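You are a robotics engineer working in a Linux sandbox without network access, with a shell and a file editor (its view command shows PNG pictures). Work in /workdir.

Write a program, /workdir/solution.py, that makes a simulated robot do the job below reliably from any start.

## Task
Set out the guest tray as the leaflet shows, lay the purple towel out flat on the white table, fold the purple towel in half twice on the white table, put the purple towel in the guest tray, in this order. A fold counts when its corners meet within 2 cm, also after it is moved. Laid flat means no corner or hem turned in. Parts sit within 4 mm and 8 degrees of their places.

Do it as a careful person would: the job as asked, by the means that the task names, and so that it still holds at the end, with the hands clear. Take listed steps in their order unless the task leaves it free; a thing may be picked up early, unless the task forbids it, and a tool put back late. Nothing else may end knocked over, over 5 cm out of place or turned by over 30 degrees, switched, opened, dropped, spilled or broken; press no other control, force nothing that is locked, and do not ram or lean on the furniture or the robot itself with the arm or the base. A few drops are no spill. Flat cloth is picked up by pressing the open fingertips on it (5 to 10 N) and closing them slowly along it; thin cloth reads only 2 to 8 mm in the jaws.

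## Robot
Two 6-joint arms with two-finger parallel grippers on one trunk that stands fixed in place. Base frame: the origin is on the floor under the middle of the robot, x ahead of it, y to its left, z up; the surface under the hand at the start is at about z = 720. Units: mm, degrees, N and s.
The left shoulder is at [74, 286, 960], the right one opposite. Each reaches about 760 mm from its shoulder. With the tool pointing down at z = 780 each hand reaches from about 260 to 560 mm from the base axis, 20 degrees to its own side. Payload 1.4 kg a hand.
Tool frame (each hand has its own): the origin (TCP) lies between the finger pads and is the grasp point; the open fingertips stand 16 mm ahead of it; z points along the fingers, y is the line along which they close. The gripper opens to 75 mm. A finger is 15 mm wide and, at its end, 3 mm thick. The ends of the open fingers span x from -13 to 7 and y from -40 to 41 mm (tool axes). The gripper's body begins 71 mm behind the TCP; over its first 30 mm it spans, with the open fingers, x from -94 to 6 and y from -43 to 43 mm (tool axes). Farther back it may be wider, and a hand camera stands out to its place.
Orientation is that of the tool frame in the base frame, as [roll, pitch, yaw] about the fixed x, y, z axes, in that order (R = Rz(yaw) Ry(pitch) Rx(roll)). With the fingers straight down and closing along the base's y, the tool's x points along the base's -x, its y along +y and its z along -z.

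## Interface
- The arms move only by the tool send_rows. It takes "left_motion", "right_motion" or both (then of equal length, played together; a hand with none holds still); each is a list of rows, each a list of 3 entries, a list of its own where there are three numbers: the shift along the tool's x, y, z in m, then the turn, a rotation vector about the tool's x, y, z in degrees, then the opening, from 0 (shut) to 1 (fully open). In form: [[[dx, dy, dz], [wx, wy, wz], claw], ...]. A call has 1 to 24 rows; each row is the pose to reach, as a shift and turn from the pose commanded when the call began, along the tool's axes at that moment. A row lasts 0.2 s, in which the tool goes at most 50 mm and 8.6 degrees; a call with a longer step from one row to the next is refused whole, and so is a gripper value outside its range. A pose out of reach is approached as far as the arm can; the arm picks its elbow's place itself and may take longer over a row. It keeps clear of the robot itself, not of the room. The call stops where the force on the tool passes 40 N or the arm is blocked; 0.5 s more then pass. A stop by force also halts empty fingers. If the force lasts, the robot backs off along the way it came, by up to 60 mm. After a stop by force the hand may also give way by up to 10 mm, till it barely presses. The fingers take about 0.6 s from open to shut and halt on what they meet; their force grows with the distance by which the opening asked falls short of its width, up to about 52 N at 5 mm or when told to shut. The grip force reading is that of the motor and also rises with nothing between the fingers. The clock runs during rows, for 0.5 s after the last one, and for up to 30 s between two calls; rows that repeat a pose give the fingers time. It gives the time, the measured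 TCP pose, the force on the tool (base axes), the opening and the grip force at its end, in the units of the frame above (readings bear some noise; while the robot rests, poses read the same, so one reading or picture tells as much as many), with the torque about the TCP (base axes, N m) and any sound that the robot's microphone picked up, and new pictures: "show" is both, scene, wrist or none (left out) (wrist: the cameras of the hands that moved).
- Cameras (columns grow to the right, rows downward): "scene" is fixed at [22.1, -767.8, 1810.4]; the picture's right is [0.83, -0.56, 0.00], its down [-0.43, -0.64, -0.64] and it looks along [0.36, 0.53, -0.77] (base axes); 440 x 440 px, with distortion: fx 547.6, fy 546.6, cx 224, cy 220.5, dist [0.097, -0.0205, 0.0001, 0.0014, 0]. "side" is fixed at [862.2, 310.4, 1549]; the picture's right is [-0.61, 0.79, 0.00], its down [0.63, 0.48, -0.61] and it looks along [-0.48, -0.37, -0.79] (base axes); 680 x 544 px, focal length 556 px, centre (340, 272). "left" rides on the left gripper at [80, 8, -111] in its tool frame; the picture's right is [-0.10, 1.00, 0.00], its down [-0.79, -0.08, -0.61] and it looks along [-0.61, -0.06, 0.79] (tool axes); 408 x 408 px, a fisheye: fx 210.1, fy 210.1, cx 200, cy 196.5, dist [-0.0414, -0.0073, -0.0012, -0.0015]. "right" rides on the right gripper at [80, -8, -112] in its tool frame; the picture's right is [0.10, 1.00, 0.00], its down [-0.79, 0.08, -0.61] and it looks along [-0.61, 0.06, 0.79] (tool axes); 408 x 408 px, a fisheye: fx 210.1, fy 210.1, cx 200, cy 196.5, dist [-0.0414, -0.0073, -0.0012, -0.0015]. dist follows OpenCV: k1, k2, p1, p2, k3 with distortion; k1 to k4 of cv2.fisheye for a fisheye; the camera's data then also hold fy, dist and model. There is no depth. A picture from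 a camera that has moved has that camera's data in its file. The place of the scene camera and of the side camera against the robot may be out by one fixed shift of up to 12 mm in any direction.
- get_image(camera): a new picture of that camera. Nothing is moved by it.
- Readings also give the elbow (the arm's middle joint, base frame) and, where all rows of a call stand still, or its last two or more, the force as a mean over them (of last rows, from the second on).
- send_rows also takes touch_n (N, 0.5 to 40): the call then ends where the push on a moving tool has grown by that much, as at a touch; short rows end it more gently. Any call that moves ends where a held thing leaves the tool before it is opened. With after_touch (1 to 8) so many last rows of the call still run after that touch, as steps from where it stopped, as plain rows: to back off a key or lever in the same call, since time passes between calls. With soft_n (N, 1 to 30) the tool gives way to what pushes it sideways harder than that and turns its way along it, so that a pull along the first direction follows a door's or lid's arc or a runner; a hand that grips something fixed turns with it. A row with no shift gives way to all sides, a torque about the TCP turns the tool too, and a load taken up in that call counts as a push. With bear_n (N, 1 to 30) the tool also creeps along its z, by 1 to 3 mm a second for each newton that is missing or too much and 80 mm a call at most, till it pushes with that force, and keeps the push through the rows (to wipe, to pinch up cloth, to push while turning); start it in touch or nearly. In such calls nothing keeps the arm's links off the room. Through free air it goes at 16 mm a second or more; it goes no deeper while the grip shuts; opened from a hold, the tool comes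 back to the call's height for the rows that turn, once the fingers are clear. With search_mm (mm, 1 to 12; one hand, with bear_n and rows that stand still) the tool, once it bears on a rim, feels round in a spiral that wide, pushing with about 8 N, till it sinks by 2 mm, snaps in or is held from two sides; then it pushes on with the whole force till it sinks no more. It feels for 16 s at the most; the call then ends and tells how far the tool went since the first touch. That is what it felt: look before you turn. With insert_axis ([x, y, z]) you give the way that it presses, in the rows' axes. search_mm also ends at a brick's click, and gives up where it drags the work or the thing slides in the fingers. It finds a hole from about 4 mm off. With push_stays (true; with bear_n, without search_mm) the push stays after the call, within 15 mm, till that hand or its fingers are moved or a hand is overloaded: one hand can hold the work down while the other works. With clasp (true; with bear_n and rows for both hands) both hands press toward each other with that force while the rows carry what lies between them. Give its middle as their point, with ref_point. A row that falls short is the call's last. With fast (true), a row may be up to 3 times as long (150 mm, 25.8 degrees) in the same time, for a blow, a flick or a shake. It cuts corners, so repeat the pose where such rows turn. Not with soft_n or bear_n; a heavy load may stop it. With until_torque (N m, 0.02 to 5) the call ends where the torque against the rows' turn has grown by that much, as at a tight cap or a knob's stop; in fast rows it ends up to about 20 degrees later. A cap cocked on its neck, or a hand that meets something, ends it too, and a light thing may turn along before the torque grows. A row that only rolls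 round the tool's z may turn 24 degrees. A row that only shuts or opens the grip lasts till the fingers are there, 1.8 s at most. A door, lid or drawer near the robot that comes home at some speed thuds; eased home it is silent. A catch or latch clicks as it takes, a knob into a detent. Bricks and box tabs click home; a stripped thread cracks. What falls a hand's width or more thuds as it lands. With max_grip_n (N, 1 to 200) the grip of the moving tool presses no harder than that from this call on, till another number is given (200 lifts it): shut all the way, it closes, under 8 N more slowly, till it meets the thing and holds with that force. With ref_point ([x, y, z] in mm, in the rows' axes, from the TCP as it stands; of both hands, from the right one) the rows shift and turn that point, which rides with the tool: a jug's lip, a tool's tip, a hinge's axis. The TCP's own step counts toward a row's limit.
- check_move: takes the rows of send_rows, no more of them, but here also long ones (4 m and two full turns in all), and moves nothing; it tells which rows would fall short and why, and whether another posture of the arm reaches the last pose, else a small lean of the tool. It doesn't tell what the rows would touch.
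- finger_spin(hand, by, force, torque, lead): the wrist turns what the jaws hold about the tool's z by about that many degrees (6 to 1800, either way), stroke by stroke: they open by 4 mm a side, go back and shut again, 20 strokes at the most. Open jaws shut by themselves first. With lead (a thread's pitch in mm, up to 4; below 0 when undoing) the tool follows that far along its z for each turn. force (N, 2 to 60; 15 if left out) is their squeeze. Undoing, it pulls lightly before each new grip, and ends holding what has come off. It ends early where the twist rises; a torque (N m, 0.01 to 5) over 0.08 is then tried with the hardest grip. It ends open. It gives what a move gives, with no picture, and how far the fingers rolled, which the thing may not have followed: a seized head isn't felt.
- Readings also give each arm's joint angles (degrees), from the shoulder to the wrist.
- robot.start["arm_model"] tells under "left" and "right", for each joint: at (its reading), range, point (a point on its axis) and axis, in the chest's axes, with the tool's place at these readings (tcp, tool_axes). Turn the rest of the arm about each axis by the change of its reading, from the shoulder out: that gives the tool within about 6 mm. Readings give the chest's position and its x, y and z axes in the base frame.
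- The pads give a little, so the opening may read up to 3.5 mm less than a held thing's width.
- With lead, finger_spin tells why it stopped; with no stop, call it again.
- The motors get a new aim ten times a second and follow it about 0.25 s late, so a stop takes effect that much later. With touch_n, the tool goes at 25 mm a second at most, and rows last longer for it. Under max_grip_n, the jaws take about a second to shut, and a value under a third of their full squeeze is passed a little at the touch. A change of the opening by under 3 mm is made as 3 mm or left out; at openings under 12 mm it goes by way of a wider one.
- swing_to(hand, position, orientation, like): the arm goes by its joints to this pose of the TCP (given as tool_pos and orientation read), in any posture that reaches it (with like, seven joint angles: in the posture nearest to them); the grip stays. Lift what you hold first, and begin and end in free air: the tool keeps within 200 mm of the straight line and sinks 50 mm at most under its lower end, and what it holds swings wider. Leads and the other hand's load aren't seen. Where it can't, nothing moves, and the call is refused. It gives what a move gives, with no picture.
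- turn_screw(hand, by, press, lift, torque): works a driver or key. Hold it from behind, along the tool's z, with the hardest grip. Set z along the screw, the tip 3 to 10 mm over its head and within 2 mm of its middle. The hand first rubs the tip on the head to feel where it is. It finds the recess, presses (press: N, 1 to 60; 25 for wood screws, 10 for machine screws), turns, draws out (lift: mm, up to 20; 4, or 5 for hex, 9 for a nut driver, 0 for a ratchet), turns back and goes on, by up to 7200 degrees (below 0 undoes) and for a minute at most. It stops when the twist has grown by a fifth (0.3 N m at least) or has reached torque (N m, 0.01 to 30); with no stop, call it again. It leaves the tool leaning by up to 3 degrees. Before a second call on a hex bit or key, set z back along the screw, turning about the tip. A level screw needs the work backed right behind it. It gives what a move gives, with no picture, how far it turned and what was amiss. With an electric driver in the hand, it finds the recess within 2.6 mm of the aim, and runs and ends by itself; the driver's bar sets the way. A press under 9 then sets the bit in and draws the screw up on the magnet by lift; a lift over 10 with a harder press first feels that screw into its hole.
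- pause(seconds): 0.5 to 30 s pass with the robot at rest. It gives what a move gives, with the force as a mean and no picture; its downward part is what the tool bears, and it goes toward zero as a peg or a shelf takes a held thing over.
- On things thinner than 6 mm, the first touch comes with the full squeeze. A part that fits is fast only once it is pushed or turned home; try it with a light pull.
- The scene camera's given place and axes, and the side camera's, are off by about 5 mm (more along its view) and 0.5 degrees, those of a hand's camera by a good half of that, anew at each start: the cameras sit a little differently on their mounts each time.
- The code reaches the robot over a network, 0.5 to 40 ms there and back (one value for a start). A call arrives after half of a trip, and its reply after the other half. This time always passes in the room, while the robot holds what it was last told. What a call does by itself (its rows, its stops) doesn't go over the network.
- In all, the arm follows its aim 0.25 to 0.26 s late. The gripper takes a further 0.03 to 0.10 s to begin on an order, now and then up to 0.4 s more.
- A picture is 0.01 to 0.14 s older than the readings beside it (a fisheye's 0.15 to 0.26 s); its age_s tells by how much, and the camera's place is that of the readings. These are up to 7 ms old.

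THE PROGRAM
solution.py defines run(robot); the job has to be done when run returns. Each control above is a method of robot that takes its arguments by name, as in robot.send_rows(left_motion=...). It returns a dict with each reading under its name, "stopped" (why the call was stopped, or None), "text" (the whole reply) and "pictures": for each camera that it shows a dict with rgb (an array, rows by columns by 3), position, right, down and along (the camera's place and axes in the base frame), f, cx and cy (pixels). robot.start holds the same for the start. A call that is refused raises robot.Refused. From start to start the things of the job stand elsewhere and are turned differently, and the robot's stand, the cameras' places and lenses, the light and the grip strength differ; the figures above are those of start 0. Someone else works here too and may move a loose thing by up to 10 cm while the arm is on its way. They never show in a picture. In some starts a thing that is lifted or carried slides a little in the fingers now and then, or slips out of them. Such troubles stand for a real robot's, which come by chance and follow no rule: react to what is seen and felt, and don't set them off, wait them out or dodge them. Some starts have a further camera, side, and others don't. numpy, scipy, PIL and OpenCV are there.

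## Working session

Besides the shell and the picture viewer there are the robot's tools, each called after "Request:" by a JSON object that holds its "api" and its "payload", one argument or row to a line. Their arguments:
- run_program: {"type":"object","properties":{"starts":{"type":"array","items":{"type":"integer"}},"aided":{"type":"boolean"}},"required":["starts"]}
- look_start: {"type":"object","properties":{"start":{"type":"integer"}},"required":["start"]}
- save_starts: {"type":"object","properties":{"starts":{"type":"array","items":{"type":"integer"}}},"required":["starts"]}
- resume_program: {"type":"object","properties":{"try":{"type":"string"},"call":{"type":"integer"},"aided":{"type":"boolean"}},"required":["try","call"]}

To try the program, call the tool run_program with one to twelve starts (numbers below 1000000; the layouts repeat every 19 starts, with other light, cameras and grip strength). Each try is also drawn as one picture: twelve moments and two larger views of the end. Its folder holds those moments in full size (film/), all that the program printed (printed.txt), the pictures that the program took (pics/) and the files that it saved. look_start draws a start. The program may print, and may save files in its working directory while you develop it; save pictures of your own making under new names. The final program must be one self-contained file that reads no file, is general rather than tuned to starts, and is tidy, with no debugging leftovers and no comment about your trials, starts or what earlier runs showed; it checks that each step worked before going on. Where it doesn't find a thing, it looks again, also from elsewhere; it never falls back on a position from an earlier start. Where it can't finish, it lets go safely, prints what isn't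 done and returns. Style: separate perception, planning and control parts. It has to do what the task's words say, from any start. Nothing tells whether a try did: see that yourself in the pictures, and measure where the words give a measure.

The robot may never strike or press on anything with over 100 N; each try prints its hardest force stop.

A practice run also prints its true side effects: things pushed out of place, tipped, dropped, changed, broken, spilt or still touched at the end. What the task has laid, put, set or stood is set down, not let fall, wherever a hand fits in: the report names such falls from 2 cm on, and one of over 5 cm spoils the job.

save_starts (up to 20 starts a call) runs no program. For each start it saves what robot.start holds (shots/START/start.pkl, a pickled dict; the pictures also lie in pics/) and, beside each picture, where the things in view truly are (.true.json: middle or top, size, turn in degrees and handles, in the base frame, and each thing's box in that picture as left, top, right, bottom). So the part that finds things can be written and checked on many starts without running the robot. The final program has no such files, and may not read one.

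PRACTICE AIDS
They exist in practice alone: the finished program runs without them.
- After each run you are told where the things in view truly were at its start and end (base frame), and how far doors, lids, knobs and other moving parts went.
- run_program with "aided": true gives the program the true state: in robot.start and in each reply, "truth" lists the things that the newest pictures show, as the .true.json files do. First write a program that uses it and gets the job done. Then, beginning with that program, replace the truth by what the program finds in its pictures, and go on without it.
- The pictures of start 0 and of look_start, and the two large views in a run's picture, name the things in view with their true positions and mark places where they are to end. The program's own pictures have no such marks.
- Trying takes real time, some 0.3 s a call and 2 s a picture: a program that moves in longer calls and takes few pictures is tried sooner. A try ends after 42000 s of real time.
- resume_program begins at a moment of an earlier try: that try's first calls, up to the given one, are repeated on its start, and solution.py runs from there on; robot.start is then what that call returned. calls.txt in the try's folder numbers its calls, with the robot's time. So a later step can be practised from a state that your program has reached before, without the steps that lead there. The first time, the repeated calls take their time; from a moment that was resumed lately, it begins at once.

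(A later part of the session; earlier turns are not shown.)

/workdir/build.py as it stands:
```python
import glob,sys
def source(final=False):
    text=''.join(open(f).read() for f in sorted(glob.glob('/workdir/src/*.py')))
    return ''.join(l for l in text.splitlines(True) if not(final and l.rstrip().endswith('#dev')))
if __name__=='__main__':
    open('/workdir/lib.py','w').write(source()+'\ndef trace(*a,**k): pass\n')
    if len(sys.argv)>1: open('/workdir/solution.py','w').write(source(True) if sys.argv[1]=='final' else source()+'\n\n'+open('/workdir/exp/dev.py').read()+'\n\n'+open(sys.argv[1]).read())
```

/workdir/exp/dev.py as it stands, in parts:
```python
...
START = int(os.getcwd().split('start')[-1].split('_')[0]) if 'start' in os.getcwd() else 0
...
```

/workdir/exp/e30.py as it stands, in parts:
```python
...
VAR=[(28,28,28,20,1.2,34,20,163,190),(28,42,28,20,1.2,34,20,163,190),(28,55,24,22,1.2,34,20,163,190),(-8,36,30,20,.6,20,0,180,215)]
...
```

View /workdir/tmp/m.png

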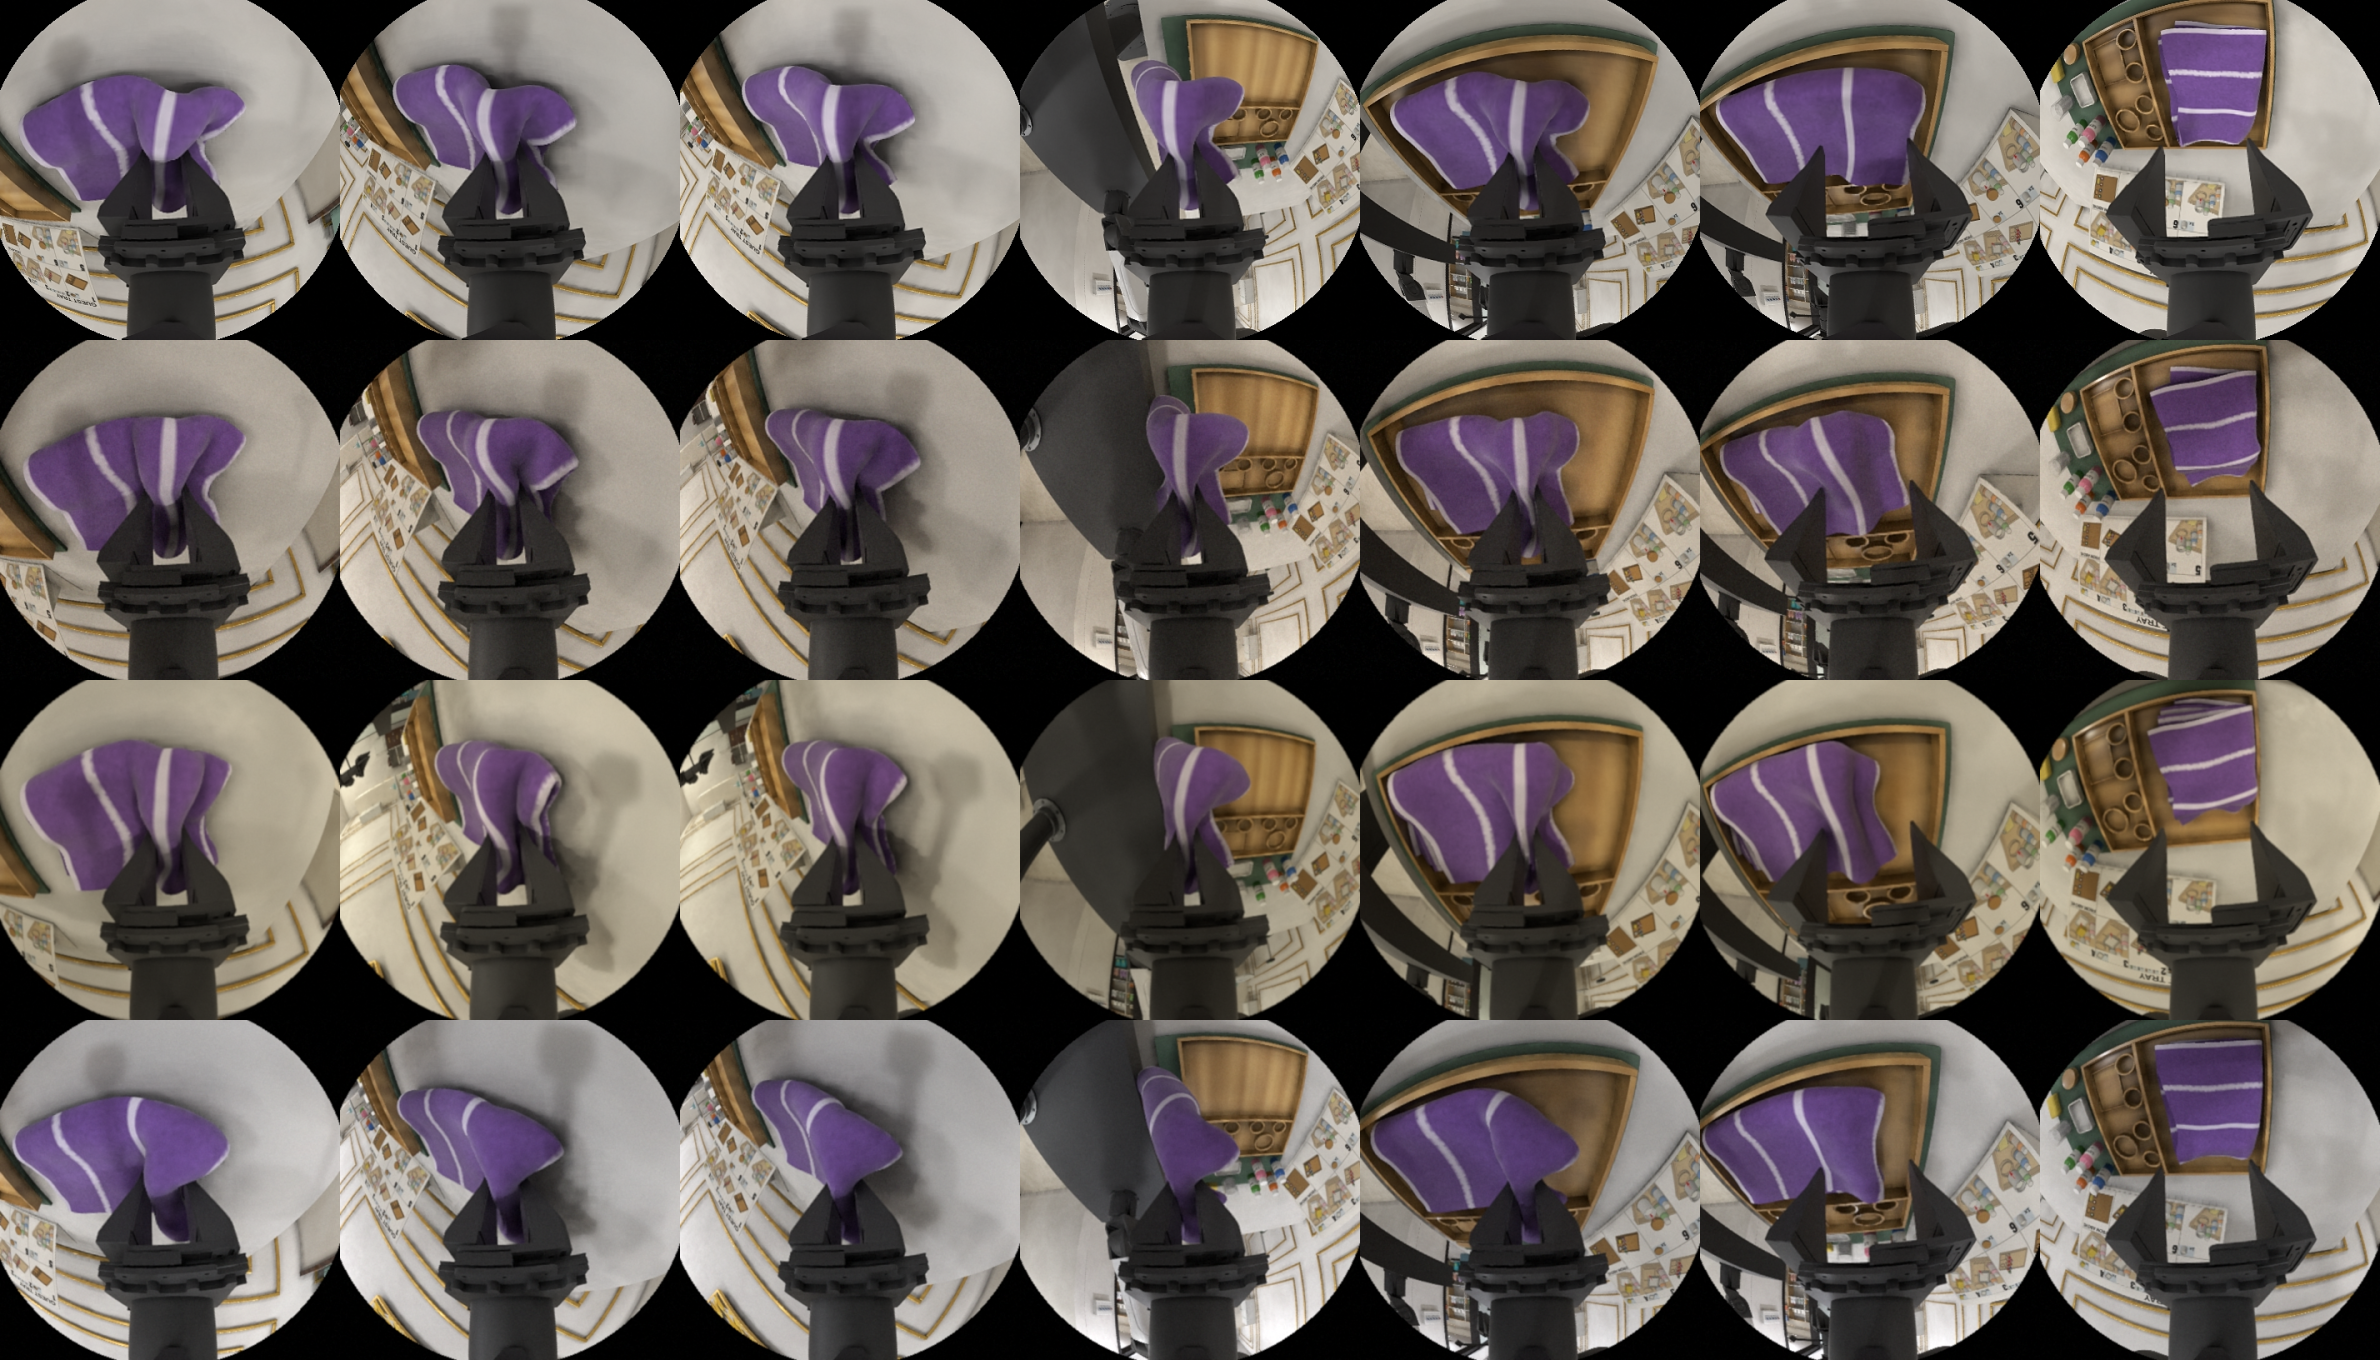

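```bash
cd /workdir; grep -A3 "^TUNE" exp/e27.py | cut -c1-330; grep -A2 "^TUNE" exp/e30.py | cut -c1-330; cat t45.py; for r in 033 034 035; do python t45.py $r FOLD2 | sed 's/^(.*) //' | tail -n +2; done
```

```text
TUNE={"sweep":(22,15),('bite',1):30,('bite',2):44,('outside',1):18,('outside',2):18,'still':34,'tail':25,'across':0,'drag':163,'aside':0,('stripe',1):7,('stripe',-1):3,'per height':1.5,
 ('right',1):(12,30,29,55,.4,16.5),('left',1):(0,20,-6,43,.85,19),('right',2):(25,26,-12,0,0,12),('left',2):(-20,26,-7,0,0,12),
 ('back',1,1):0,('back',1,-1):0,('back',2,-1):5,('back',2,1):1,('tip',-1):41,('tip',1):41,('tilt',1):0,('tilt',2):5}
def fake_towel(rec,w,scene):
TUNE={"sweep":(22,15),('bite',1):30,('bite',2):44,('outside',1):18,('outside',2):18,**dict(zip(('tail','tilt','loose','tight','share','still','ahead','drag','lift'),v)),('stripe',1):7,('stripe',-1):3,'per height':1.5,
 ('right',1):(12,30,27,55,.4,16.5),('left',1):(0,20,3,43,.85,12),('right',2):(25,26,-4,0,0,12),('left',2):(-20,26,-1,0,0,12),
 ('back',1,1):0,('back',1,-1):0,('back',2,-1):5,('back',2,1):1,('tip',-1):36,('tip',1):36,('tilt',1):0,('tilt',2):5}
import sys,re,glob,numpy as np
def f(D): return str(np.round(D).astype(int).tolist()).replace(' ','').replace('],[','|').replace('[[','[').replace(']]',']')
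rows=[];show=sys.argv[2].split(',') if len(sys.argv)>2 else ['FOLD2','AGAIN','END']
for fn in glob.glob(f'runs/{sys.argv[1]}_start*/out.txt'):
    o=[];M=False;W=[]
    for l in open(fn):
        if l.startswith('variant'): o+=[l[8:].split('yb')[0].replace(' ',''),fn.split('start')[1][:-8].rjust(2)];M=l.startswith('variant (1,')
        if 'CRASH' in l: o.append(l[-70:].strip())
        if ' pinched ' in l: W.append('/'.join(re.findall(r'\] (\S+) \|',l)))
        m=re.search(r'TOWEL (\w+) (\[\[.*?\]\])',l)
        if not m: continue
        C=np.array(eval(m[2]),float);top=re.search(r'top (\d+)',l)[1]
        if m[1]=='FOLD1':
            v=(C[1]-C[0])[:2];v/=np.linalg.norm(v);A=np.array([[v[1],-v[0],0],[v[0],v[1],0],[0,0,1]]).T
            o.append('w'+','.join(W)+' 1:'+f(np.array([C[2]-C[1],C[3]-C[0]])@A));W=[]
        elif m[1] in show:
            order=[0,3,2,1] if M else [1,2,3,0];D=C[order]-C[order[0]]
            D=np.c_[-D[:,0],-D[:,1],D[:,2]] if m[1]=='END' else np.c_[D[:,1]*(1 if M else -1),D[:,0],D[:,2]]
            H=np.linalg.norm(D[:,None,:2]-D[None,:,:2],axis=2)
            o.append(('w'+','.join(W)+' ')*bool(W)+m[1][0]+f(D[1:])+f'={H.max():.0f}');W=[]
    rows.append(' '.join(o))
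print('(u hemward, v outward, z) bottom to top');print(*sorted(rows),sep='\n')
41 w4.0/4.0 1:[7,-14,5|-6,40,11] w8.8/8.4,5.0,8.8 F[7,-13,5|-13,-29,12|0,-3,14]=32
45 _for <run_path>.Trouble: the right hand can't reach [515. 205. 870.]
48 w3.9/3.1 1:[4,-1,5|-17,33,22] w6.0/6.0 F[4,0,5|6,-23,10|10,-5,28]=24
42 w9.0/3.1 1:[3,2,5|3,23,12] w6.2/4.3,11.8 F[2,5,5|-9,12,12|-13,-1,30]=16
46 w7.1/3.1 1:[6,-2,4|-2,20,12] w8.0/7.1 F[5,3,5|5,-1,11|1,4,24]=6
54 w4.1/5.1 1:[6,1,4|3,28,11] w6.1/7.8 F[6,5,5|10,10,11|14,4,22]=15
38 w3.9/7.0 1:[8,-5,6|2,35,11] w6.6/8.6 F[4,1,5|-2,-5,16|-1,-5,24]=8
43 w7.4/2.8 1:[0,-2,6|0,27,14] w7.4/9.9 F[-1,3,5|-3,-5,11|-5,0,27]=8
51 w7.7/6.8 1:[6,-8,5|4,21,14] w7.9/7.9 F[4,-4,4|6,1,11|3,1,24]=6
40 w6.7/2.9 1:[3,-3,4|-3,23,14] w7.4/8.3 F[4,1,5|3,-1,11|2,2,27]=4
44 w4.0/2.8 1:[6,-5,5|3,29,11] w7.0/6.6 F[5,1,5|6,-3,11|1,5,24]=9
47 w6.3/7.3 1:[6,2,12|7,24,9] w6.6/8.2 F[6,4,9|-8,16,10|-13,9,27]=20
61 w7.8/2.9 1:[1,2,6|-1,25,12] w6.8/7.0 F[-1,5,6|-2,0,11|0,4,24]=5
65 w4.1/6.5 1:[2,-5,5|-2,22,12] w6.2/6.8 F[0,2,5|-3,-1,11|-3,1,25]=4
73 w3.9/3.1 1:[-5,2,7|-4,19,9] w8.1/7.3 F[-5,3,6|-5,3,16|5,3,19]=10
60 w6.1/7.5 1:[1,-3,10|-1,28,13] w7.0/8.4 F[-1,0,6|-1,-10,12|0,-1,26]=10
64 w7.6/3.0 1:[-2,4,5|-1,20,11] w7.9/6.3 F[-2,6,5|-8,7,13|-7,6,25]=11
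67 w3.9/7.0 1:[0,1,6|1,29,13] w5.9/8.6 F[-1,4,5|0,1,12|6,-9,15]=15
59 w4.1/2.9 1:[1,0,6|2,31,12] w7.8/7.2 F[0,1,6|0,-9,12|-6,-2,26]=10
63 w6.7/3.0 1:[-4,1,6|-3,27,11] w7.8/10.4 F[-4,3,5|-8,-3,12|-7,-1,26]=9
66 w3.9/6.6 1:[2,-9,5|3,26,9] w7.0/10.8 F[4,-5,5|-4,-3,13|-14,5,25]=21
57 w4.3/3.6 1:[1,0,6|1,19,14] w6.0/5.3 F[1,3,6|6,9,11|3,6,23]=11
62 w6.0/3.0 1:[0,-4,6|1,28,12] w5.1/7.4 F[-2,4,5|-4,7,14|-6,2,20]=8
70 w6.6/2.6 1:[-1,1,6|0,24,11] w8.2/8.9 F[-2,5,5|-1,6,12|0,6,23]=6
80 w4.1/6.0 1:[2,-1,5|-3,23,11] w7.5/7.0 F[0,3,6|3,-7,11|6,-3,23]=10
84 w7.2/3.0 1:[5,2,5|-5,18,12] w6.5/4.6,8.4 F[2,6,5|-5,10,12|-1,6,22]=11
92 w3.9/2.9 1:[0,3,5|-4,16,11] w8.5/6.6 F[-1,7,5|-9,5,13|-9,7,25]=11
76 w6.2/6.8 1:[1,-3,6|1,26,12] w6.8/7.6 F[2,-1,5|3,2,11|2,-2,23]=4
81 w4.0/7.2 1:[4,-8,5|-1,30,13] w7.9/6.8 F[4,-6,5|3,-22,13|10,-23,18]=25
89 w3.8/7.0 1:[5,0,5|2,22,10] w6.5/8.6 F[4,3,5|-2,-5,11|-4,-3,26]=10
78 w3.9/3.1 1:[2,0,6|1,30,13] w8.4/8.7 F[0,3,5|-1,-4,11|-2,-2,26]=7
82 w4.2/2.8 1:[-1,-5,6|-4,26,12] w8.4/7.8 F[-3,3,5|-9,-4,12|-8,0,25]=10
85 w7.3/7.9 1:[-1,2,6|-1,15,12] w6.2/9.0 F[-3,6,5|-4,8,13|-11,1,26]=11
79 w6.8/4.0 1:[1,-3,10|1,38,13] w6.5/8.3 F[0,1,7|0,-14,12|-4,-5,29]=15
83 w8.1/3.0 1:[-1,-3,6|6,28,11] w8.7/10.8 F[-3,2,6|-2,-7,13|-8,7,27]=15
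86 w7.6/3.0 1:[-2,2,6|-3,25,13] w8.7/8.4 F[-3,7,5|-6,4,11|-9,10,24]=13
```

```bash
cd /workdir && python - <<'E'
s=open('exp/e30.py').read()
a=s.index('VAR=');b=s.index('TUNE=')
s=s[:a]+'''VAR=[(-8,0,30,20,.6,20,8,180,215),(-8,36,30,20,.6,20,8,180,215),(-12,18,26,20,1.0,28,8,180,215)]
v=VAR[{0:0,2:1,3:2,4:0,5:1,6:2,7:0,8:1,9:2,10:0,13:1,16:2}.get(START%19,0)]
'''+s[b:]
s=s.replace("('left',1):(0,20,3,43,.85,12)","('left',1):(0,20,-2,43,.85,12)").replace("('tip',-1):36,('tip',1):36","('tip',-1):39,('tip',1):39").replace("(12,30,27,55,.4,16.5)","(12,30,26,55,.4,16.5)")
open('exp/e31.py','w').write(s)
E
python build.py exp/e31.py && timeout 550 python dry.py 95 97 98  2>&1 | grep -E "=====|LIMIT.*left|CRASH|Error|variant" | cut -c1-170
```

```text
===== 95
variant (-1, -8, 0, 30, 20, 0.6, 20, 8, 180, 215) yb 50.69999999999999
===== 97
variant (-1, -8, 36, 30, 20, 0.6, 20, 8, 180, 215) yb 0.6999999999999886
   LIMIT 189 left [ 45.  66.  42.  57.  76. -43.] [437. -93. 807.]
===== 98
variant (-1, -12, 18, 26, 20, 1.0, 28, 8, 180, 215) yb -99.30000000000001
```

Request:
{"api": "run_program", "payload": {
  "starts": [95,97,98,99,100,101,102,103,104,105,108,111],
  "aided": true
}}

```text
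start 95: the program ran to its end; ended at 188 s after 130 calls; force stops 0; side effects: none; picture: runs/036_start95/film.png
truly, at the start (base frame, mm): small shampoo bottle middle [465.0, -385.0, 770.0], turned -83.0 degrees; small conditioner bottle middle [530.0, -315.0, 770.0], turned -84.0 degrees; small body wash bottle middle [530.0, -385.0, 770.0], turned -97.0 degrees; small lotion bottle middle [465.0, -315.0, 770.0], turned -97.0 degrees; china soap dish middle [375.0, -323.0, 736.0], turned -88.0 degrees; guest soap middle [290.0, -395.0, 739.0], turned -92.0 degrees; cotton pad jar middle [387.0, -403.0, 756.0], turned -90.0 degrees; wooden jar lid middle [278.0, -320.0, 737.0], turned -88.0 degrees; purple towel middle [584.0, 277.0, 733.0], its own corners [[713.0, 147.0, 727.0], [669.0, 414.0, 723.0], [427.0, 391.0, 725.0], [495.0, 143.0, 723.0]], 53% lying open; white table top [615.0, -260.0, 720.0], turned -90.0 degrees; guest tray top [405.0, -55.0, 734.0], turned -90.0 degrees; bamboo guest tray middle [405.0, -112.0, 741.0], turned -90.0 degrees; green work board middle [395.0, -190.0, 724.0], turned -90.0 degrees
truly, at the end (base frame, mm): small shampoo bottle middle [465.0, -385.0, 770.0], turned -83.0 degrees; small conditioner bottle middle [530.0, -315.0, 770.0], turned -84.0 degrees; small body wash bottle middle [530.0, -385.0, 770.0], turned -97.0 degrees; small lotion bottle middle [465.0, -315.0, 770.0], turned -97.0 degrees; china soap dish middle [375.0, -323.0, 736.0], turned -88.0 degrees; guest soap middle [290.0, -395.0, 739.0], turned -92.0 degrees; cotton pad jar middle [387.0, -403.0, 756.0], turned -90.0 degrees; wooden jar lid middle [278.0, -320.0, 737.0], turned -88.0 degrees; purple towel middle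 [408.0, -42.0, 747.0], its own corners [[317.0, -102.0, 762.0], [305.0, -89.0, 737.0], [313.0, -106.0, 740.0], [302.0, -100.0, 745.0]], 26% lying open; white table top [615.0, -260.0, 720.0], turned -90.0 degrees; guest tray top [405.0, -55.0, 734.0], turned -90.0 degrees; bamboo guest tray middle [405.0, -112.0, 741.0], turned -90.0 degrees; green work board middle [395.0, -190.0, 724.0], turned -90.0 degrees; guest tray leaflet middle [755.0, -262.0, 853.0], turned -97.0 degrees

start 97: the program ran to its end; ended at 209 s after 144 calls; force stops 0; side effects: none; picture: runs/036_start97/film.png
truly, at the start (base frame, mm): small shampoo bottle middle [415.0, -435.0, 770.0], turned -83.0 degrees; small conditioner bottle middle [488.0, -356.0, 770.0], turned -94.0 degrees; small body wash bottle middle [480.0, -435.0, 770.0], turned -97.0 degrees; small lotion bottle middle [415.0, -365.0, 770.0], turned -97.0 degrees; china soap dish middle [325.0, -373.0, 736.0], turned -88.0 degrees; guest soap middle [240.0, -445.0, 739.0], turned -92.0 degrees; cotton pad jar middle [354.0, -460.0, 756.0], turned -68.0 degrees; wooden jar lid middle [228.0, -370.0, 737.0], turned -88.0 degrees; purple towel middle [569.0, 234.0, 733.0], its own corners [[618.0, 57.0, 727.0], [711.0, 312.0, 723.0], [489.0, 411.0, 725.0], [426.0, 160.0, 723.0]], 54% lying open; white table top [565.0, -310.0, 720.0], turned -90.0 degrees; guest tray top [355.0, -105.0, 734.0], turned -90.0 degrees; bamboo guest tray middle [355.0, -162.0, 741.0], turned -90.0 degrees; green work board middle [345.0, -240.0, 724.0], turned -90.0 degrees
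truly, at the end (base frame, mm): small shampoo bottle middle [415.0, -435.0, 770.0], turned -83.0 degrees; small conditioner bottle middle [488.0, -356.0, 770.0], turned -94.0 degrees; small body wash bottle middle [480.0, -435.0, 770.0], turned -97.0 degrees; small lotion bottle middle [415.0, -365.0, 770.0], turned -97.0 degrees; china soap dish middle [325.0, -373.0, 736.0], turned -88.0 degrees; guest soap middle [240.0, -445.0, 739.0], turned -92.0 degrees; cotton pad jar middle [354.0, -460.0, 756.0], turned -68.0 degrees; wooden jar lid middle [228.0, -370.0, 737.0], turned -88.0 degrees; purple towel middle [344.0, -99.0, 748.0], its own corners [[245.0, -168.0, 758.0], [254.0, -153.0, 737.0], [242.0, -160.0, 741.0], [248.0, -168.0, 747.0]], 25% lying open; white table top [565.0, -310.0, 720.0], turned -90.0 degrees; guest tray top [355.0, -105.0, 734.0], turned -90.0 degrees; bamboo guest tray middle [355.0, -162.0, 741.0], turned -90.0 degrees; green work board middle [345.0, -240.0, 724.0], turned -90.0 degrees; guest tray leaflet middle [666.0, -341.0, 853.0], turned -91.0 degrees

start 98: the program ran to its end; ended at 207 s after 148 calls; force stops 0; side effects: none; picture: runs/036_start98/film.png
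truly, at the start (base frame, mm): small shampoo bottle middle [415.0, -535.0, 770.0], turned -83.0 degrees; small conditioner bottle middle [472.0, -473.0, 770.0], turned -117.0 degrees; small body wash bottle middle [494.0, -548.0, 770.0], turned 58.0 degrees; small lotion bottle middle [415.0, -465.0, 770.0], turned -97.0 degrees; china soap dish middle [325.0, -473.0, 736.0], turned -88.0 degrees; guest soap middle [240.0, -545.0, 739.0], turned -92.0 degrees; cotton pad jar middle [308.0, -548.0, 756.0], turned 90.0 degrees; wooden jar lid middle [228.0, -470.0, 737.0], turned -88.0 degrees; purple towel middle [564.0, 101.0, 733.0], its own corners [[630.0, -70.0, 727.0], [697.0, 193.0, 723.0], [466.0, 270.0, 725.0], [429.0, 14.0, 723.0]], 54% lying open; white table top [565.0, -410.0, 720.0], turned -90.0 degrees; guest tray top [355.0, -205.0, 734.0], turned -90.0 degrees; bamboo guest tray middle [355.0, -262.0, 741.0], turned -90.0 degrees; green work board middle [345.0, -340.0, 724.0], turned -90.0 degrees
truly, at the end (base frame, mm): small shampoo bottle middle [415.0, -535.0, 770.0], turned -83.0 degrees; small conditioner bottle middle [472.0, -473.0, 770.0], turned -117.0 degrees; small body wash bottle middle [494.0, -548.0, 770.0], turned 58.0 degrees; small lotion bottle middle [415.0, -465.0, 770.0], turned -97.0 degrees; china soap dish middle [325.0, -473.0, 736.0], turned -88.0 degrees; guest soap middle [240.0, -545.0, 739.0], turned -92.0 degrees; cotton pad jar middle [308.0, -548.0, 756.0], turned 90.0 degrees; wooden jar lid middle [228.0, -470.0, 737.0], turned -88.0 degrees; purple towel middle [362.0, -212.0, 747.0], its own corners [[268.0, -275.0, 754.0], [270.0, -282.0, 737.0], [276.0, -290.0, 741.0], [261.0, -278.0, 747.0]],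 27% lying open; white table top [565.0, -410.0, 720.0], turned -90.0 degrees; guest tray top [355.0, -205.0, 734.0], turned -90.0 degrees; bamboo guest tray middle [355.0, -262.0, 741.0], turned -90.0 degrees; green work board middle [345.0, -340.0, 724.0], turned -90.0 degrees; guest tray leaflet middle [680.0, -424.0, 853.0], turned -94.0 degrees

start 99: the program ran to its end; ended at 206 s after 143 calls; force stops 0; side effects: none; picture: runs/036_start99/film.png
truly, at the start (base frame, mm): small shampoo bottle middle [416.0, -413.0, 770.0], turned -79.0 degrees; small conditioner bottle middle [493.0, -369.0, 770.0], turned -118.0 degrees; small body wash bottle middle [480.0, -435.0, 770.0], turned -97.0 degrees; small lotion bottle middle [415.0, -365.0, 770.0], turned -97.0 degrees; china soap dish middle [325.0, -373.0, 736.0], turned -88.0 degrees; guest soap middle [240.0, -445.0, 739.0], turned -92.0 degrees; cotton pad jar middle [337.0, -453.0, 756.0], turned -90.0 degrees; wooden jar lid middle [228.0, -370.0, 737.0], turned -88.0 degrees; purple towel middle [539.0, 226.0, 733.0], its own corners [[567.0, 45.0, 727.0], [689.0, 288.0, 723.0], [479.0, 411.0, 725.0], [389.0, 170.0, 723.0]], 54% lying open; white table top [565.0, -310.0, 720.0], turned -90.0 degrees; guest tray top [355.0, -105.0, 734.0], turned -90.0 degrees; bamboo guest tray middle [355.0, -162.0, 741.0], turned -90.0 degrees; green work board middle [345.0, -240.0, 724.0], turned -90.0 degrees
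truly, at the end (base frame, mm): small shampoo bottle middle [416.0, -413.0, 770.0], turned -79.0 degrees; small conditioner bottle middle [493.0, -369.0, 770.0], turned -118.0 degrees; small body wash bottle middle [480.0, -435.0, 770.0], turned -97.0 degrees; small lotion bottle middle [415.0, -365.0, 770.0], turned -97.0 degrees; china soap dish middle [325.0, -373.0, 736.0], turned -88.0 degrees; guest soap middle [240.0, -445.0, 739.0], turned -92.0 degrees; cotton pad jar middle [337.0, -453.0, 756.0], turned -90.0 degrees; wooden jar lid middle [228.0, -370.0, 737.0], turned -88.0 degrees; purple towel middle [362.0, -99.0, 748.0], its own corners [[258.0, -162.0, 759.0], [275.0, -128.0, 736.0], [257.0, -151.0, 746.0], [274.0, -172.0, 744.0]], 26% lying open; white table top [565.0, -310.0, 720.0], turned -90.0 degrees; guest tray top [355.0, -105.0, 734.0], turned -90.0 degrees; bamboo guest tray middle [355.0, -162.0, 741.0], turned -90.0 degrees; green work board middle [345.0, -240.0, 724.0], turned -90.0 degrees; guest tray leaflet middle [692.0, -210.0, 853.0], turned -85.0 degrees

start 100: the program ran to its end; ended at 206 s after 143 calls; force stops 0; side effects: none; picture: runs/036_start100/film.png
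truly, at the start (base frame, mm): small shampoo bottle middle [412.0, -472.0, 770.0], turned -106.0 degrees; small conditioner bottle middle [480.0, -415.0, 770.0], turned -84.0 degrees; small body wash bottle middle [480.0, -485.0, 770.0], turned -97.0 degrees; small lotion bottle middle [415.0, -415.0, 770.0], turned -97.0 degrees; china soap dish middle [325.0, -423.0, 736.0], turned -88.0 degrees; guest soap middle [240.0, -495.0, 739.0], turned -92.0 degrees; cotton pad jar middle [337.0, -503.0, 756.0], turned -90.0 degrees; wooden jar lid middle [228.0, -420.0, 737.0], turned -88.0 degrees; purple towel middle [529.0, 171.0, 733.0], its own corners [[549.0, -11.0, 727.0], [681.0, 226.0, 723.0], [477.0, 358.0, 725.0], [376.0, 121.0, 723.0]], 54% lying open; white table top [565.0, -360.0, 720.0], turned -90.0 degrees; guest tray top [355.0, -155.0, 734.0], turned -90.0 degrees; bamboo guest tray middle [355.0, -212.0, 741.0], turned -90.0 degrees; green work board middle [345.0, -290.0, 724.0], turned -90.0 degrees
truly, at the end (base frame, mm): small shampoo bottle middle [412.0, -472.0, 770.0], turned -106.0 degrees; small conditioner bottle middle [480.0, -415.0, 770.0], turned -84.0 degrees; small body wash bottle middle [480.0, -485.0, 770.0], turned -97.0 degrees; small lotion bottle middle [415.0, -415.0, 770.0], turned -97.0 degrees; china soap dish middle [325.0, -423.0, 736.0], turned -88.0 degrees; guest soap middle [240.0, -495.0, 739.0], turned -92.0 degrees; cotton pad jar middle [337.0, -503.0, 756.0], turned -90.0 degrees; wooden jar lid middle [228.0, -420.0, 737.0], turned -88.0 degrees; purple towel middle [354.0, -149.0, 748.0], its own corners [[265.0, -219.0, 765.0], [280.0, -195.0, 736.0], [262.0, -224.0, 738.0], [260.0, -216.0, 754.0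]], 26% lying open; white table top [565.0, -360.0, 720.0], turned -90.0 degrees; guest tray top [355.0, -155.0, 734.0], turned -90.0 degrees; bamboo guest tray middle [355.0, -212.0, 741.0], turned -90.0 degrees; green work board middle [345.0, -290.0, 724.0], turned -90.0 degrees; guest tray leaflet middle [673.0, -268.0, 853.0], turned -99.0 degrees

start 101: the program ran to its end; ended at 218 s after 155 calls; force stops 0; side effects: none; picture: runs/036_start101/film.png
truly, at the start (base frame, mm): small shampoo bottle middle [419.0, -410.0, 770.0], turned 89.0 degrees; small conditioner bottle middle [480.0, -365.0, 770.0], turned -84.0 degrees; small body wash bottle middle [480.0, -435.0, 770.0], turned -97.0 degrees; small lotion bottle middle [415.0, -365.0, 770.0], turned -97.0 degrees; china soap dish middle [325.0, -373.0, 736.0], turned -88.0 degrees; guest soap middle [240.0, -445.0, 739.0], turned -92.0 degrees; cotton pad jar middle [352.0, -469.0, 756.0], turned -22.0 degrees; wooden jar lid middle [228.0, -370.0, 737.0], turned -88.0 degrees; purple towel middle [524.0, 222.0, 733.0], its own corners [[579.0, 47.0, 727.0], [663.0, 305.0, 723.0], [438.0, 396.0, 725.0], [384.0, 144.0, 723.0]], 54% lying open; white table top [565.0, -310.0, 720.0], turned -90.0 degrees; guest tray top [355.0, -105.0, 734.0], turned -90.0 degrees; bamboo guest tray middle [355.0, -162.0, 741.0], turned -90.0 degrees; green work board middle [345.0, -240.0, 724.0], turned -90.0 degrees
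truly, at the end (base frame, mm): small shampoo bottle middle [419.0, -410.0, 770.0], turned 89.0 degrees; small conditioner bottle middle [480.0, -365.0, 770.0], turned -84.0 degrees; small body wash bottle middle [480.0, -435.0, 770.0], turned -97.0 degrees; small lotion bottle middle [415.0, -365.0, 770.0], turned -97.0 degrees; china soap dish middle [325.0, -373.0, 736.0], turned -88.0 degrees; guest soap middle [240.0, -445.0, 739.0], turned -92.0 degrees; cotton pad jar middle [352.0, -469.0, 756.0], turned -22.0 degrees; wooden jar lid middle [228.0, -370.0, 737.0], turned -88.0 degrees; purple towel middle [359.0, -100.0, 747.0], its own corners [[258.0, -155.0, 761.0], [262.0, -129.0, 736.0], [259.0, -159.0, 746.0], [263.0, -161.0, 751.0]], 26% lying open; white table top [565.0, -310.0, 720.0], turned -90.0 degrees; guest tray top [355.0, -105.0, 734.0], turned -90.0 degrees; bamboo guest tray middle [355.0, -162.0, 741.0], turned -90.0 degrees; green work board middle [345.0, -240.0, 724.0], turned -90.0 degrees; guest tray leaflet middle [678.0, -303.0, 853.0], turned -97.0 degrees

start 102: the program ran to its end; ended at 208 s after 144 calls; force stops 0; side effects: none; picture: runs/036_start102/film.png
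truly, at the start (base frame, mm): small shampoo bottle middle [402.0, -365.0, 770.0], turned -173.0 degrees; small conditioner bottle middle [480.0, -265.0, 770.0], turned -84.0 degrees; small body wash bottle middle [480.0, -335.0, 770.0], turned -97.0 degrees; small lotion bottle middle [415.0, -265.0, 770.0], turned -97.0 degrees; china soap dish middle [325.0, -273.0, 736.0], turned -88.0 degrees; guest soap middle [240.0, -345.0, 739.0], turned -92.0 degrees; cotton pad jar middle [337.0, -353.0, 756.0], turned -90.0 degrees; wooden jar lid middle [228.0, -270.0, 737.0], turned -88.0 degrees; purple towel middle [464.0, 329.0, 733.0], its own corners [[498.0, 149.0, 727.0], [612.0, 396.0, 723.0], [398.0, 512.0, 725.0], [316.0, 268.0, 723.0]], 54% lying open; white table top [565.0, -210.0, 720.0], turned -90.0 degrees; guest tray top [355.0, -5.0, 734.0], turned -90.0 degrees; bamboo guest tray middle [355.0, -62.0, 741.0], turned -90.0 degrees; green work board middle [345.0, -140.0, 724.0], turned -90.0 degrees
truly, at the end (base frame, mm): small shampoo bottle middle [402.0, -365.0, 770.0], turned -173.0 degrees; small conditioner bottle middle [480.0, -265.0, 770.0], turned -84.0 degrees; small body wash bottle middle [480.0, -335.0, 770.0], turned -97.0 degrees; small lotion bottle middle [415.0, -265.0, 770.0], turned -97.0 degrees; china soap dish middle [325.0, -273.0, 736.0], turned -88.0 degrees; guest soap middle [240.0, -345.0, 739.0], turned -92.0 degrees; cotton pad jar middle [337.0, -353.0, 756.0], turned -90.0 degrees; wooden jar lid middle [228.0, -270.0, 737.0], turned -88.0 degrees; purple towel middle [353.0, -1.0, 747.0], its own corners [[251.0, -65.0, 767.0], [264.0, -35.0, 736.0], [259.0, -65.0, 742.0], [259.0, -73.0, 750.0]], 26%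 lying open; white table top [565.0, -210.0, 720.0], turned -90.0 degrees; guest tray top [355.0, -5.0, 734.0], turned -90.0 degrees; bamboo guest tray middle [355.0, -62.0, 741.0], turned -90.0 degrees; green work board middle [345.0, -140.0, 724.0], turned -90.0 degrees; guest tray leaflet middle [671.0, -221.0, 853.0], turned -104.0 degrees

start 103: the program ran to its end; ended at 201 s after 143 calls; force stops 0; side effects: none; picture: runs/036_start103/film.png
truly, at the start (base frame, mm): small shampoo bottle middle [415.0, -435.0, 770.0], turned -83.0 degrees; small conditioner bottle middle [480.0, -365.0, 770.0], turned -84.0 degrees; small body wash bottle middle [480.0, -435.0, 770.0], turned -97.0 degrees; small lotion bottle middle [415.0, -365.0, 770.0], turned -97.0 degrees; china soap dish middle [325.0, -373.0, 736.0], turned -88.0 degrees; guest soap middle [266.0, -464.0, 739.0], turned 86.0 degrees; cotton pad jar middle [337.0, -453.0, 756.0], turned -90.0 degrees; wooden jar lid middle [228.0, -370.0, 737.0], turned -88.0 degrees; purple towel middle [510.0, 218.0, 733.0], its own corners [[566.0, 43.0, 727.0], [649.0, 301.0, 723.0], [423.0, 392.0, 725.0], [370.0, 139.0, 723.0]], 54% lying open; white table top [565.0, -310.0, 720.0], turned -90.0 degrees; guest tray top [355.0, -105.0, 734.0], turned -90.0 degrees; bamboo guest tray middle [355.0, -162.0, 741.0], turned -90.0 degrees; green work board middle [345.0, -240.0, 724.0], turned -90.0 degrees
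truly, at the end (base frame, mm): small shampoo bottle middle [415.0, -435.0, 770.0], turned -83.0 degrees; small conditioner bottle middle [480.0, -365.0, 770.0], turned -84.0 degrees; small body wash bottle middle [480.0, -435.0, 770.0], turned -97.0 degrees; small lotion bottle middle [415.0, -365.0, 770.0], turned -97.0 degrees; china soap dish middle [325.0, -373.0, 736.0], turned -88.0 degrees; guest soap middle [266.0, -464.0, 739.0], turned 86.0 degrees; cotton pad jar middle [337.0, -453.0, 756.0], turned -90.0 degrees; wooden jar lid middle [228.0, -370.0, 737.0], turned -88.0 degrees; purple towel middle [347.0, -100.0, 747.0], its own corners [[243.0, -162.0, 758.0], [250.0, -145.0, 737.0], [243.0, -160.0, 738.0], [248.0, -167.0, 744.0]], 26% lying open; white table top [565.0, -310.0, 720.0], turned -90.0 degrees; guest tray top [355.0, -105.0, 734.0], turned -90.0 degrees; bamboo guest tray middle [355.0, -162.0, 741.0], turned -90.0 degrees; green work board middle [345.0, -240.0, 724.0], turned -90.0 degrees; guest tray leaflet middle [675.0, -307.0, 853.0], turned -103.0 degrees

start 104: the program ran to its end; ended at 206 s after 142 calls; force stops 0; side effects: none; picture: runs/036_start104/film.png
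truly, at the start (base frame, mm): small shampoo bottle middle [515.0, -335.0, 770.0], turned -83.0 degrees; small conditioner bottle middle [580.0, -265.0, 770.0], turned -84.0 degrees; small body wash bottle middle [580.0, -335.0, 770.0], turned -97.0 degrees; small lotion bottle middle [515.0, -265.0, 770.0], turned -97.0 degrees; china soap dish middle [425.0, -273.0, 736.0], turned -88.0 degrees; guest soap middle [367.0, -366.0, 739.0], turned 102.0 degrees; cotton pad jar middle [437.0, -353.0, 756.0], turned -90.0 degrees; wooden jar lid middle [328.0, -270.0, 737.0], turned -88.0 degrees; purple towel middle [586.0, 359.0, 733.0], its own corners [[662.0, 192.0, 727.0], [714.0, 459.0, 723.0], [479.0, 522.0, 725.0], [456.0, 265.0, 723.0]], 54% lying open; white table top [665.0, -210.0, 720.0], turned -90.0 degrees; guest tray top [455.0, -5.0, 734.0], turned -90.0 degrees; bamboo guest tray middle [455.0, -62.0, 741.0], turned -90.0 degrees; green work board middle [445.0, -140.0, 724.0], turned -90.0 degrees
truly, at the end (base frame, mm): small shampoo bottle middle [515.0, -335.0, 770.0], turned -83.0 degrees; small conditioner bottle middle [580.0, -265.0, 770.0], turned -84.0 degrees; small body wash bottle middle [580.0, -335.0, 770.0], turned -97.0 degrees; small lotion bottle middle [515.0, -265.0, 770.0], turned -97.0 degrees; china soap dish middle [425.0, -273.0, 736.0], turned -88.0 degrees; guest soap middle [367.0, -366.0, 739.0], turned 102.0 degrees; cotton pad jar middle [437.0, -353.0, 756.0], turned -90.0 degrees; wooden jar lid middle [328.0, -270.0, 737.0], turned -88.0 degrees; purple towel middle [456.0, -12.0, 747.0], its own corners [[352.0, -78.0, 755.0], [351.0, -64.0, 737.0], [368.0, -88.0, 738.0], [358.0, -79.0, 747.0]], 27% lying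 open; white table top [665.0, -210.0, 720.0], turned -90.0 degrees; guest tray top [455.0, -5.0, 734.0], turned -90.0 degrees; bamboo guest tray middle [455.0, -62.0, 741.0], turned -90.0 degrees; green work board middle [445.0, -140.0, 724.0], turned -90.0 degrees; guest tray leaflet middle [742.0, -104.0, 853.0], turned -89.0 degrees

start 105: the program ran to its end; ended at 197 s after 140 calls; force stops 0; side effects: none; picture: runs/036_start105/film.png
truly, at the start (base frame, mm): small shampoo bottle middle [421.0, -505.0, 770.0], turned -33.0 degrees; small conditioner bottle middle [480.0, -415.0, 770.0], turned -84.0 degrees; small body wash bottle middle [480.0, -485.0, 770.0], turned -97.0 degrees; small lotion bottle middle [415.0, -415.0, 770.0], turned -97.0 degrees; china soap dish middle [325.0, -423.0, 736.0], turned -88.0 degrees; guest soap middle [240.0, -495.0, 739.0], turned -92.0 degrees; cotton pad jar middle [337.0, -503.0, 756.0], turned -90.0 degrees; wooden jar lid middle [228.0, -420.0, 737.0], turned -88.0 degrees; purple towel middle [490.0, 188.0, 733.0], its own corners [[517.0, 7.0, 727.0], [640.0, 249.0, 723.0], [431.0, 374.0, 725.0], [340.0, 132.0, 723.0]], 54% lying open; white table top [565.0, -360.0, 720.0], turned -90.0 degrees; guest tray top [355.0, -155.0, 734.0], turned -90.0 degrees; green work board middle [345.0, -290.0, 724.0], turned -90.0 degrees; bamboo guest tray middle [355.0, -212.0, 741.0], turned -90.0 degrees; guest tray leaflet middle [639.0, -300.0, 853.0], turned -88.0 degrees
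truly, at the end (base frame, mm): small shampoo bottle middle [421.0, -505.0, 770.0], turned -33.0 degrees; small conditioner bottle middle [480.0, -415.0, 770.0], turned -84.0 degrees; small body wash bottle middle [480.0, -485.0, 770.0], turned -97.0 degrees; small lotion bottle middle [415.0, -415.0, 770.0], turned -97.0 degrees; china soap dish middle [325.0, -423.0, 736.0], turned -88.0 degrees; guest soap middle [240.0, -495.0, 739.0], turned -92.0 degrees; cotton pad jar middle [337.0, -503.0, 756.0], turned -90.0 degrees; wooden jar lid middle [228.0, -420.0, 737.0], turned -88.0 degrees; purple towel middle [357.0, -156.0, 747.0], its own corners [[263.0, -226.0, 757.0], [258.0, -214.0, 737.0], [276.0, -238.0, 739.0], [267.0, -233.0, 746.0]], 27% lying open; white table top [565.0, -360.0, 720.0], turned -90.0 degrees; guest tray top [355.0, -155.0, 734.0], turned -90.0 degrees; bamboo guest tray middle [355.0, -212.0, 741.0], turned -90.0 degrees; green work board middle [345.0, -290.0, 724.0], turned -90.0 degrees; guest tray leaflet middle [639.0, -300.0, 853.0], turned -88.0 degrees

start 108: the program ran to its end; ended at 215 s after 152 calls; force stops 0; side effects: none; picture: runs/036_start108/film.png
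truly, at the start (base frame, mm): small shampoo bottle middle [415.0, -435.0, 770.0], turned -83.0 degrees; small conditioner bottle middle [480.0, -365.0, 770.0], turned -84.0 degrees; small body wash bottle middle [486.0, -448.0, 770.0], turned 113.0 degrees; small lotion bottle middle [415.0, -365.0, 770.0], turned -97.0 degrees; china soap dish middle [325.0, -373.0, 736.0], turned -88.0 degrees; guest soap middle [240.0, -445.0, 739.0], turned -92.0 degrees; cotton pad jar middle [337.0, -453.0, 756.0], turned -90.0 degrees; wooden jar lid middle [228.0, -370.0, 737.0], turned -88.0 degrees; purple towel middle [470.0, 229.0, 733.0], its own corners [[501.0, 48.0, 727.0], [619.0, 293.0, 723.0], [407.0, 413.0, 725.0], [321.0, 170.0, 723.0]], 54% lying open; white table top [565.0, -310.0, 720.0], turned -90.0 degrees; guest tray top [355.0, -105.0, 734.0], turned -90.0 degrees; bamboo guest tray middle [355.0, -162.0, 741.0], turned -90.0 degrees; green work board middle [345.0, -240.0, 724.0], turned -90.0 degrees
truly, at the end (base frame, mm): small shampoo bottle middle [415.0, -435.0, 770.0], turned -83.0 degrees; small conditioner bottle middle [480.0, -365.0, 770.0], turned -84.0 degrees; small body wash bottle middle [486.0, -448.0, 770.0], turned 113.0 degrees; small lotion bottle middle [415.0, -365.0, 770.0], turned -97.0 degrees; china soap dish middle [325.0, -373.0, 736.0], turned -88.0 degrees; guest soap middle [240.0, -445.0, 739.0], turned -92.0 degrees; cotton pad jar middle [337.0, -453.0, 756.0], turned -90.0 degrees; wooden jar lid middle [228.0, -370.0, 737.0], turned -88.0 degrees; purple towel middle [353.0, -96.0, 747.0], its own corners [[258.0, -163.0, 759.0], [242.0, -138.0, 737.0], [260.0, -162.0, 738.0], [254.0, -158.0, 745.0]],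 27% lying open; white table top [565.0, -310.0, 720.0], turned -90.0 degrees; guest tray top [355.0, -105.0, 734.0], turned -90.0 degrees; bamboo guest tray middle [355.0, -162.0, 741.0], turned -90.0 degrees; green work board middle [345.0, -240.0, 724.0], turned -90.0 degrees; guest tray leaflet middle [685.0, -329.0, 853.0], turned -79.0 degrees

start 111: the program ran to its end; ended at 198 s after 138 calls; force stops 0; side effects: none; picture: runs/036_start111/film.png
truly, at the start (base frame, mm): small shampoo bottle middle [415.0, -335.0, 770.0], turned -83.0 degrees; small conditioner bottle middle [494.0, -282.0, 770.0], turned -4.0 degrees; small body wash bottle middle [480.0, -335.0, 770.0], turned -97.0 degrees; small lotion bottle middle [415.0, -265.0, 770.0], turned -97.0 degrees; china soap dish middle [325.0, -273.0, 736.0], turned -88.0 degrees; guest soap middle [240.0, -345.0, 739.0], turned -92.0 degrees; cotton pad jar middle [337.0, -353.0, 756.0], turned -90.0 degrees; wooden jar lid middle [228.0, -270.0, 737.0], turned -88.0 degrees; purple towel middle [537.0, 313.0, 733.0], its own corners [[638.0, 160.0, 727.0], [647.0, 431.0, 723.0], [405.0, 456.0, 725.0], [424.0, 199.0, 723.0]], 55% lying open; white table top [565.0, -210.0, 720.0], turned -90.0 degrees; guest tray top [355.0, -5.0, 734.0], turned -90.0 degrees; bamboo guest tray middle [355.0, -62.0, 741.0], turned -90.0 degrees; green work board middle [345.0, -140.0, 724.0], turned -90.0 degrees
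truly, at the end (base frame, mm): small shampoo bottle middle [415.0, -335.0, 770.0], turned -83.0 degrees; small conditioner bottle middle [494.0, -282.0, 770.0], turned -4.0 degrees; small body wash bottle middle [480.0, -335.0, 770.0], turned -97.0 degrees; small lotion bottle middle [415.0, -265.0, 770.0], turned -97.0 degrees; china soap dish middle [325.0, -273.0, 736.0], turned -88.0 degrees; guest soap middle [240.0, -345.0, 739.0], turned -92.0 degrees; cotton pad jar middle [337.0, -353.0, 756.0], turned -90.0 degrees; wooden jar lid middle [228.0, -270.0, 737.0], turned -88.0 degrees; purple towel middle [348.0, 8.0, 747.0], its own corners [[243.0, -51.0, 756.0], [244.0, -38.0, 737.0], [253.0, -55.0, 742.0], [245.0, -58.0, 746.0]], 26% lying open; white table top [565.0, -210.0, 720.0], turned -90.0 degrees; guest tray top [355.0, -5.0, 734.0], turned -90.0 degrees; bamboo guest tray middle [355.0, -62.0, 741.0], turned -90.0 degrees; green work board middle [345.0, -140.0, 724.0], turned -90.0 degrees; guest tray leaflet middle [700.0, -156.0, 853.0], turned -93.0 degrees
```

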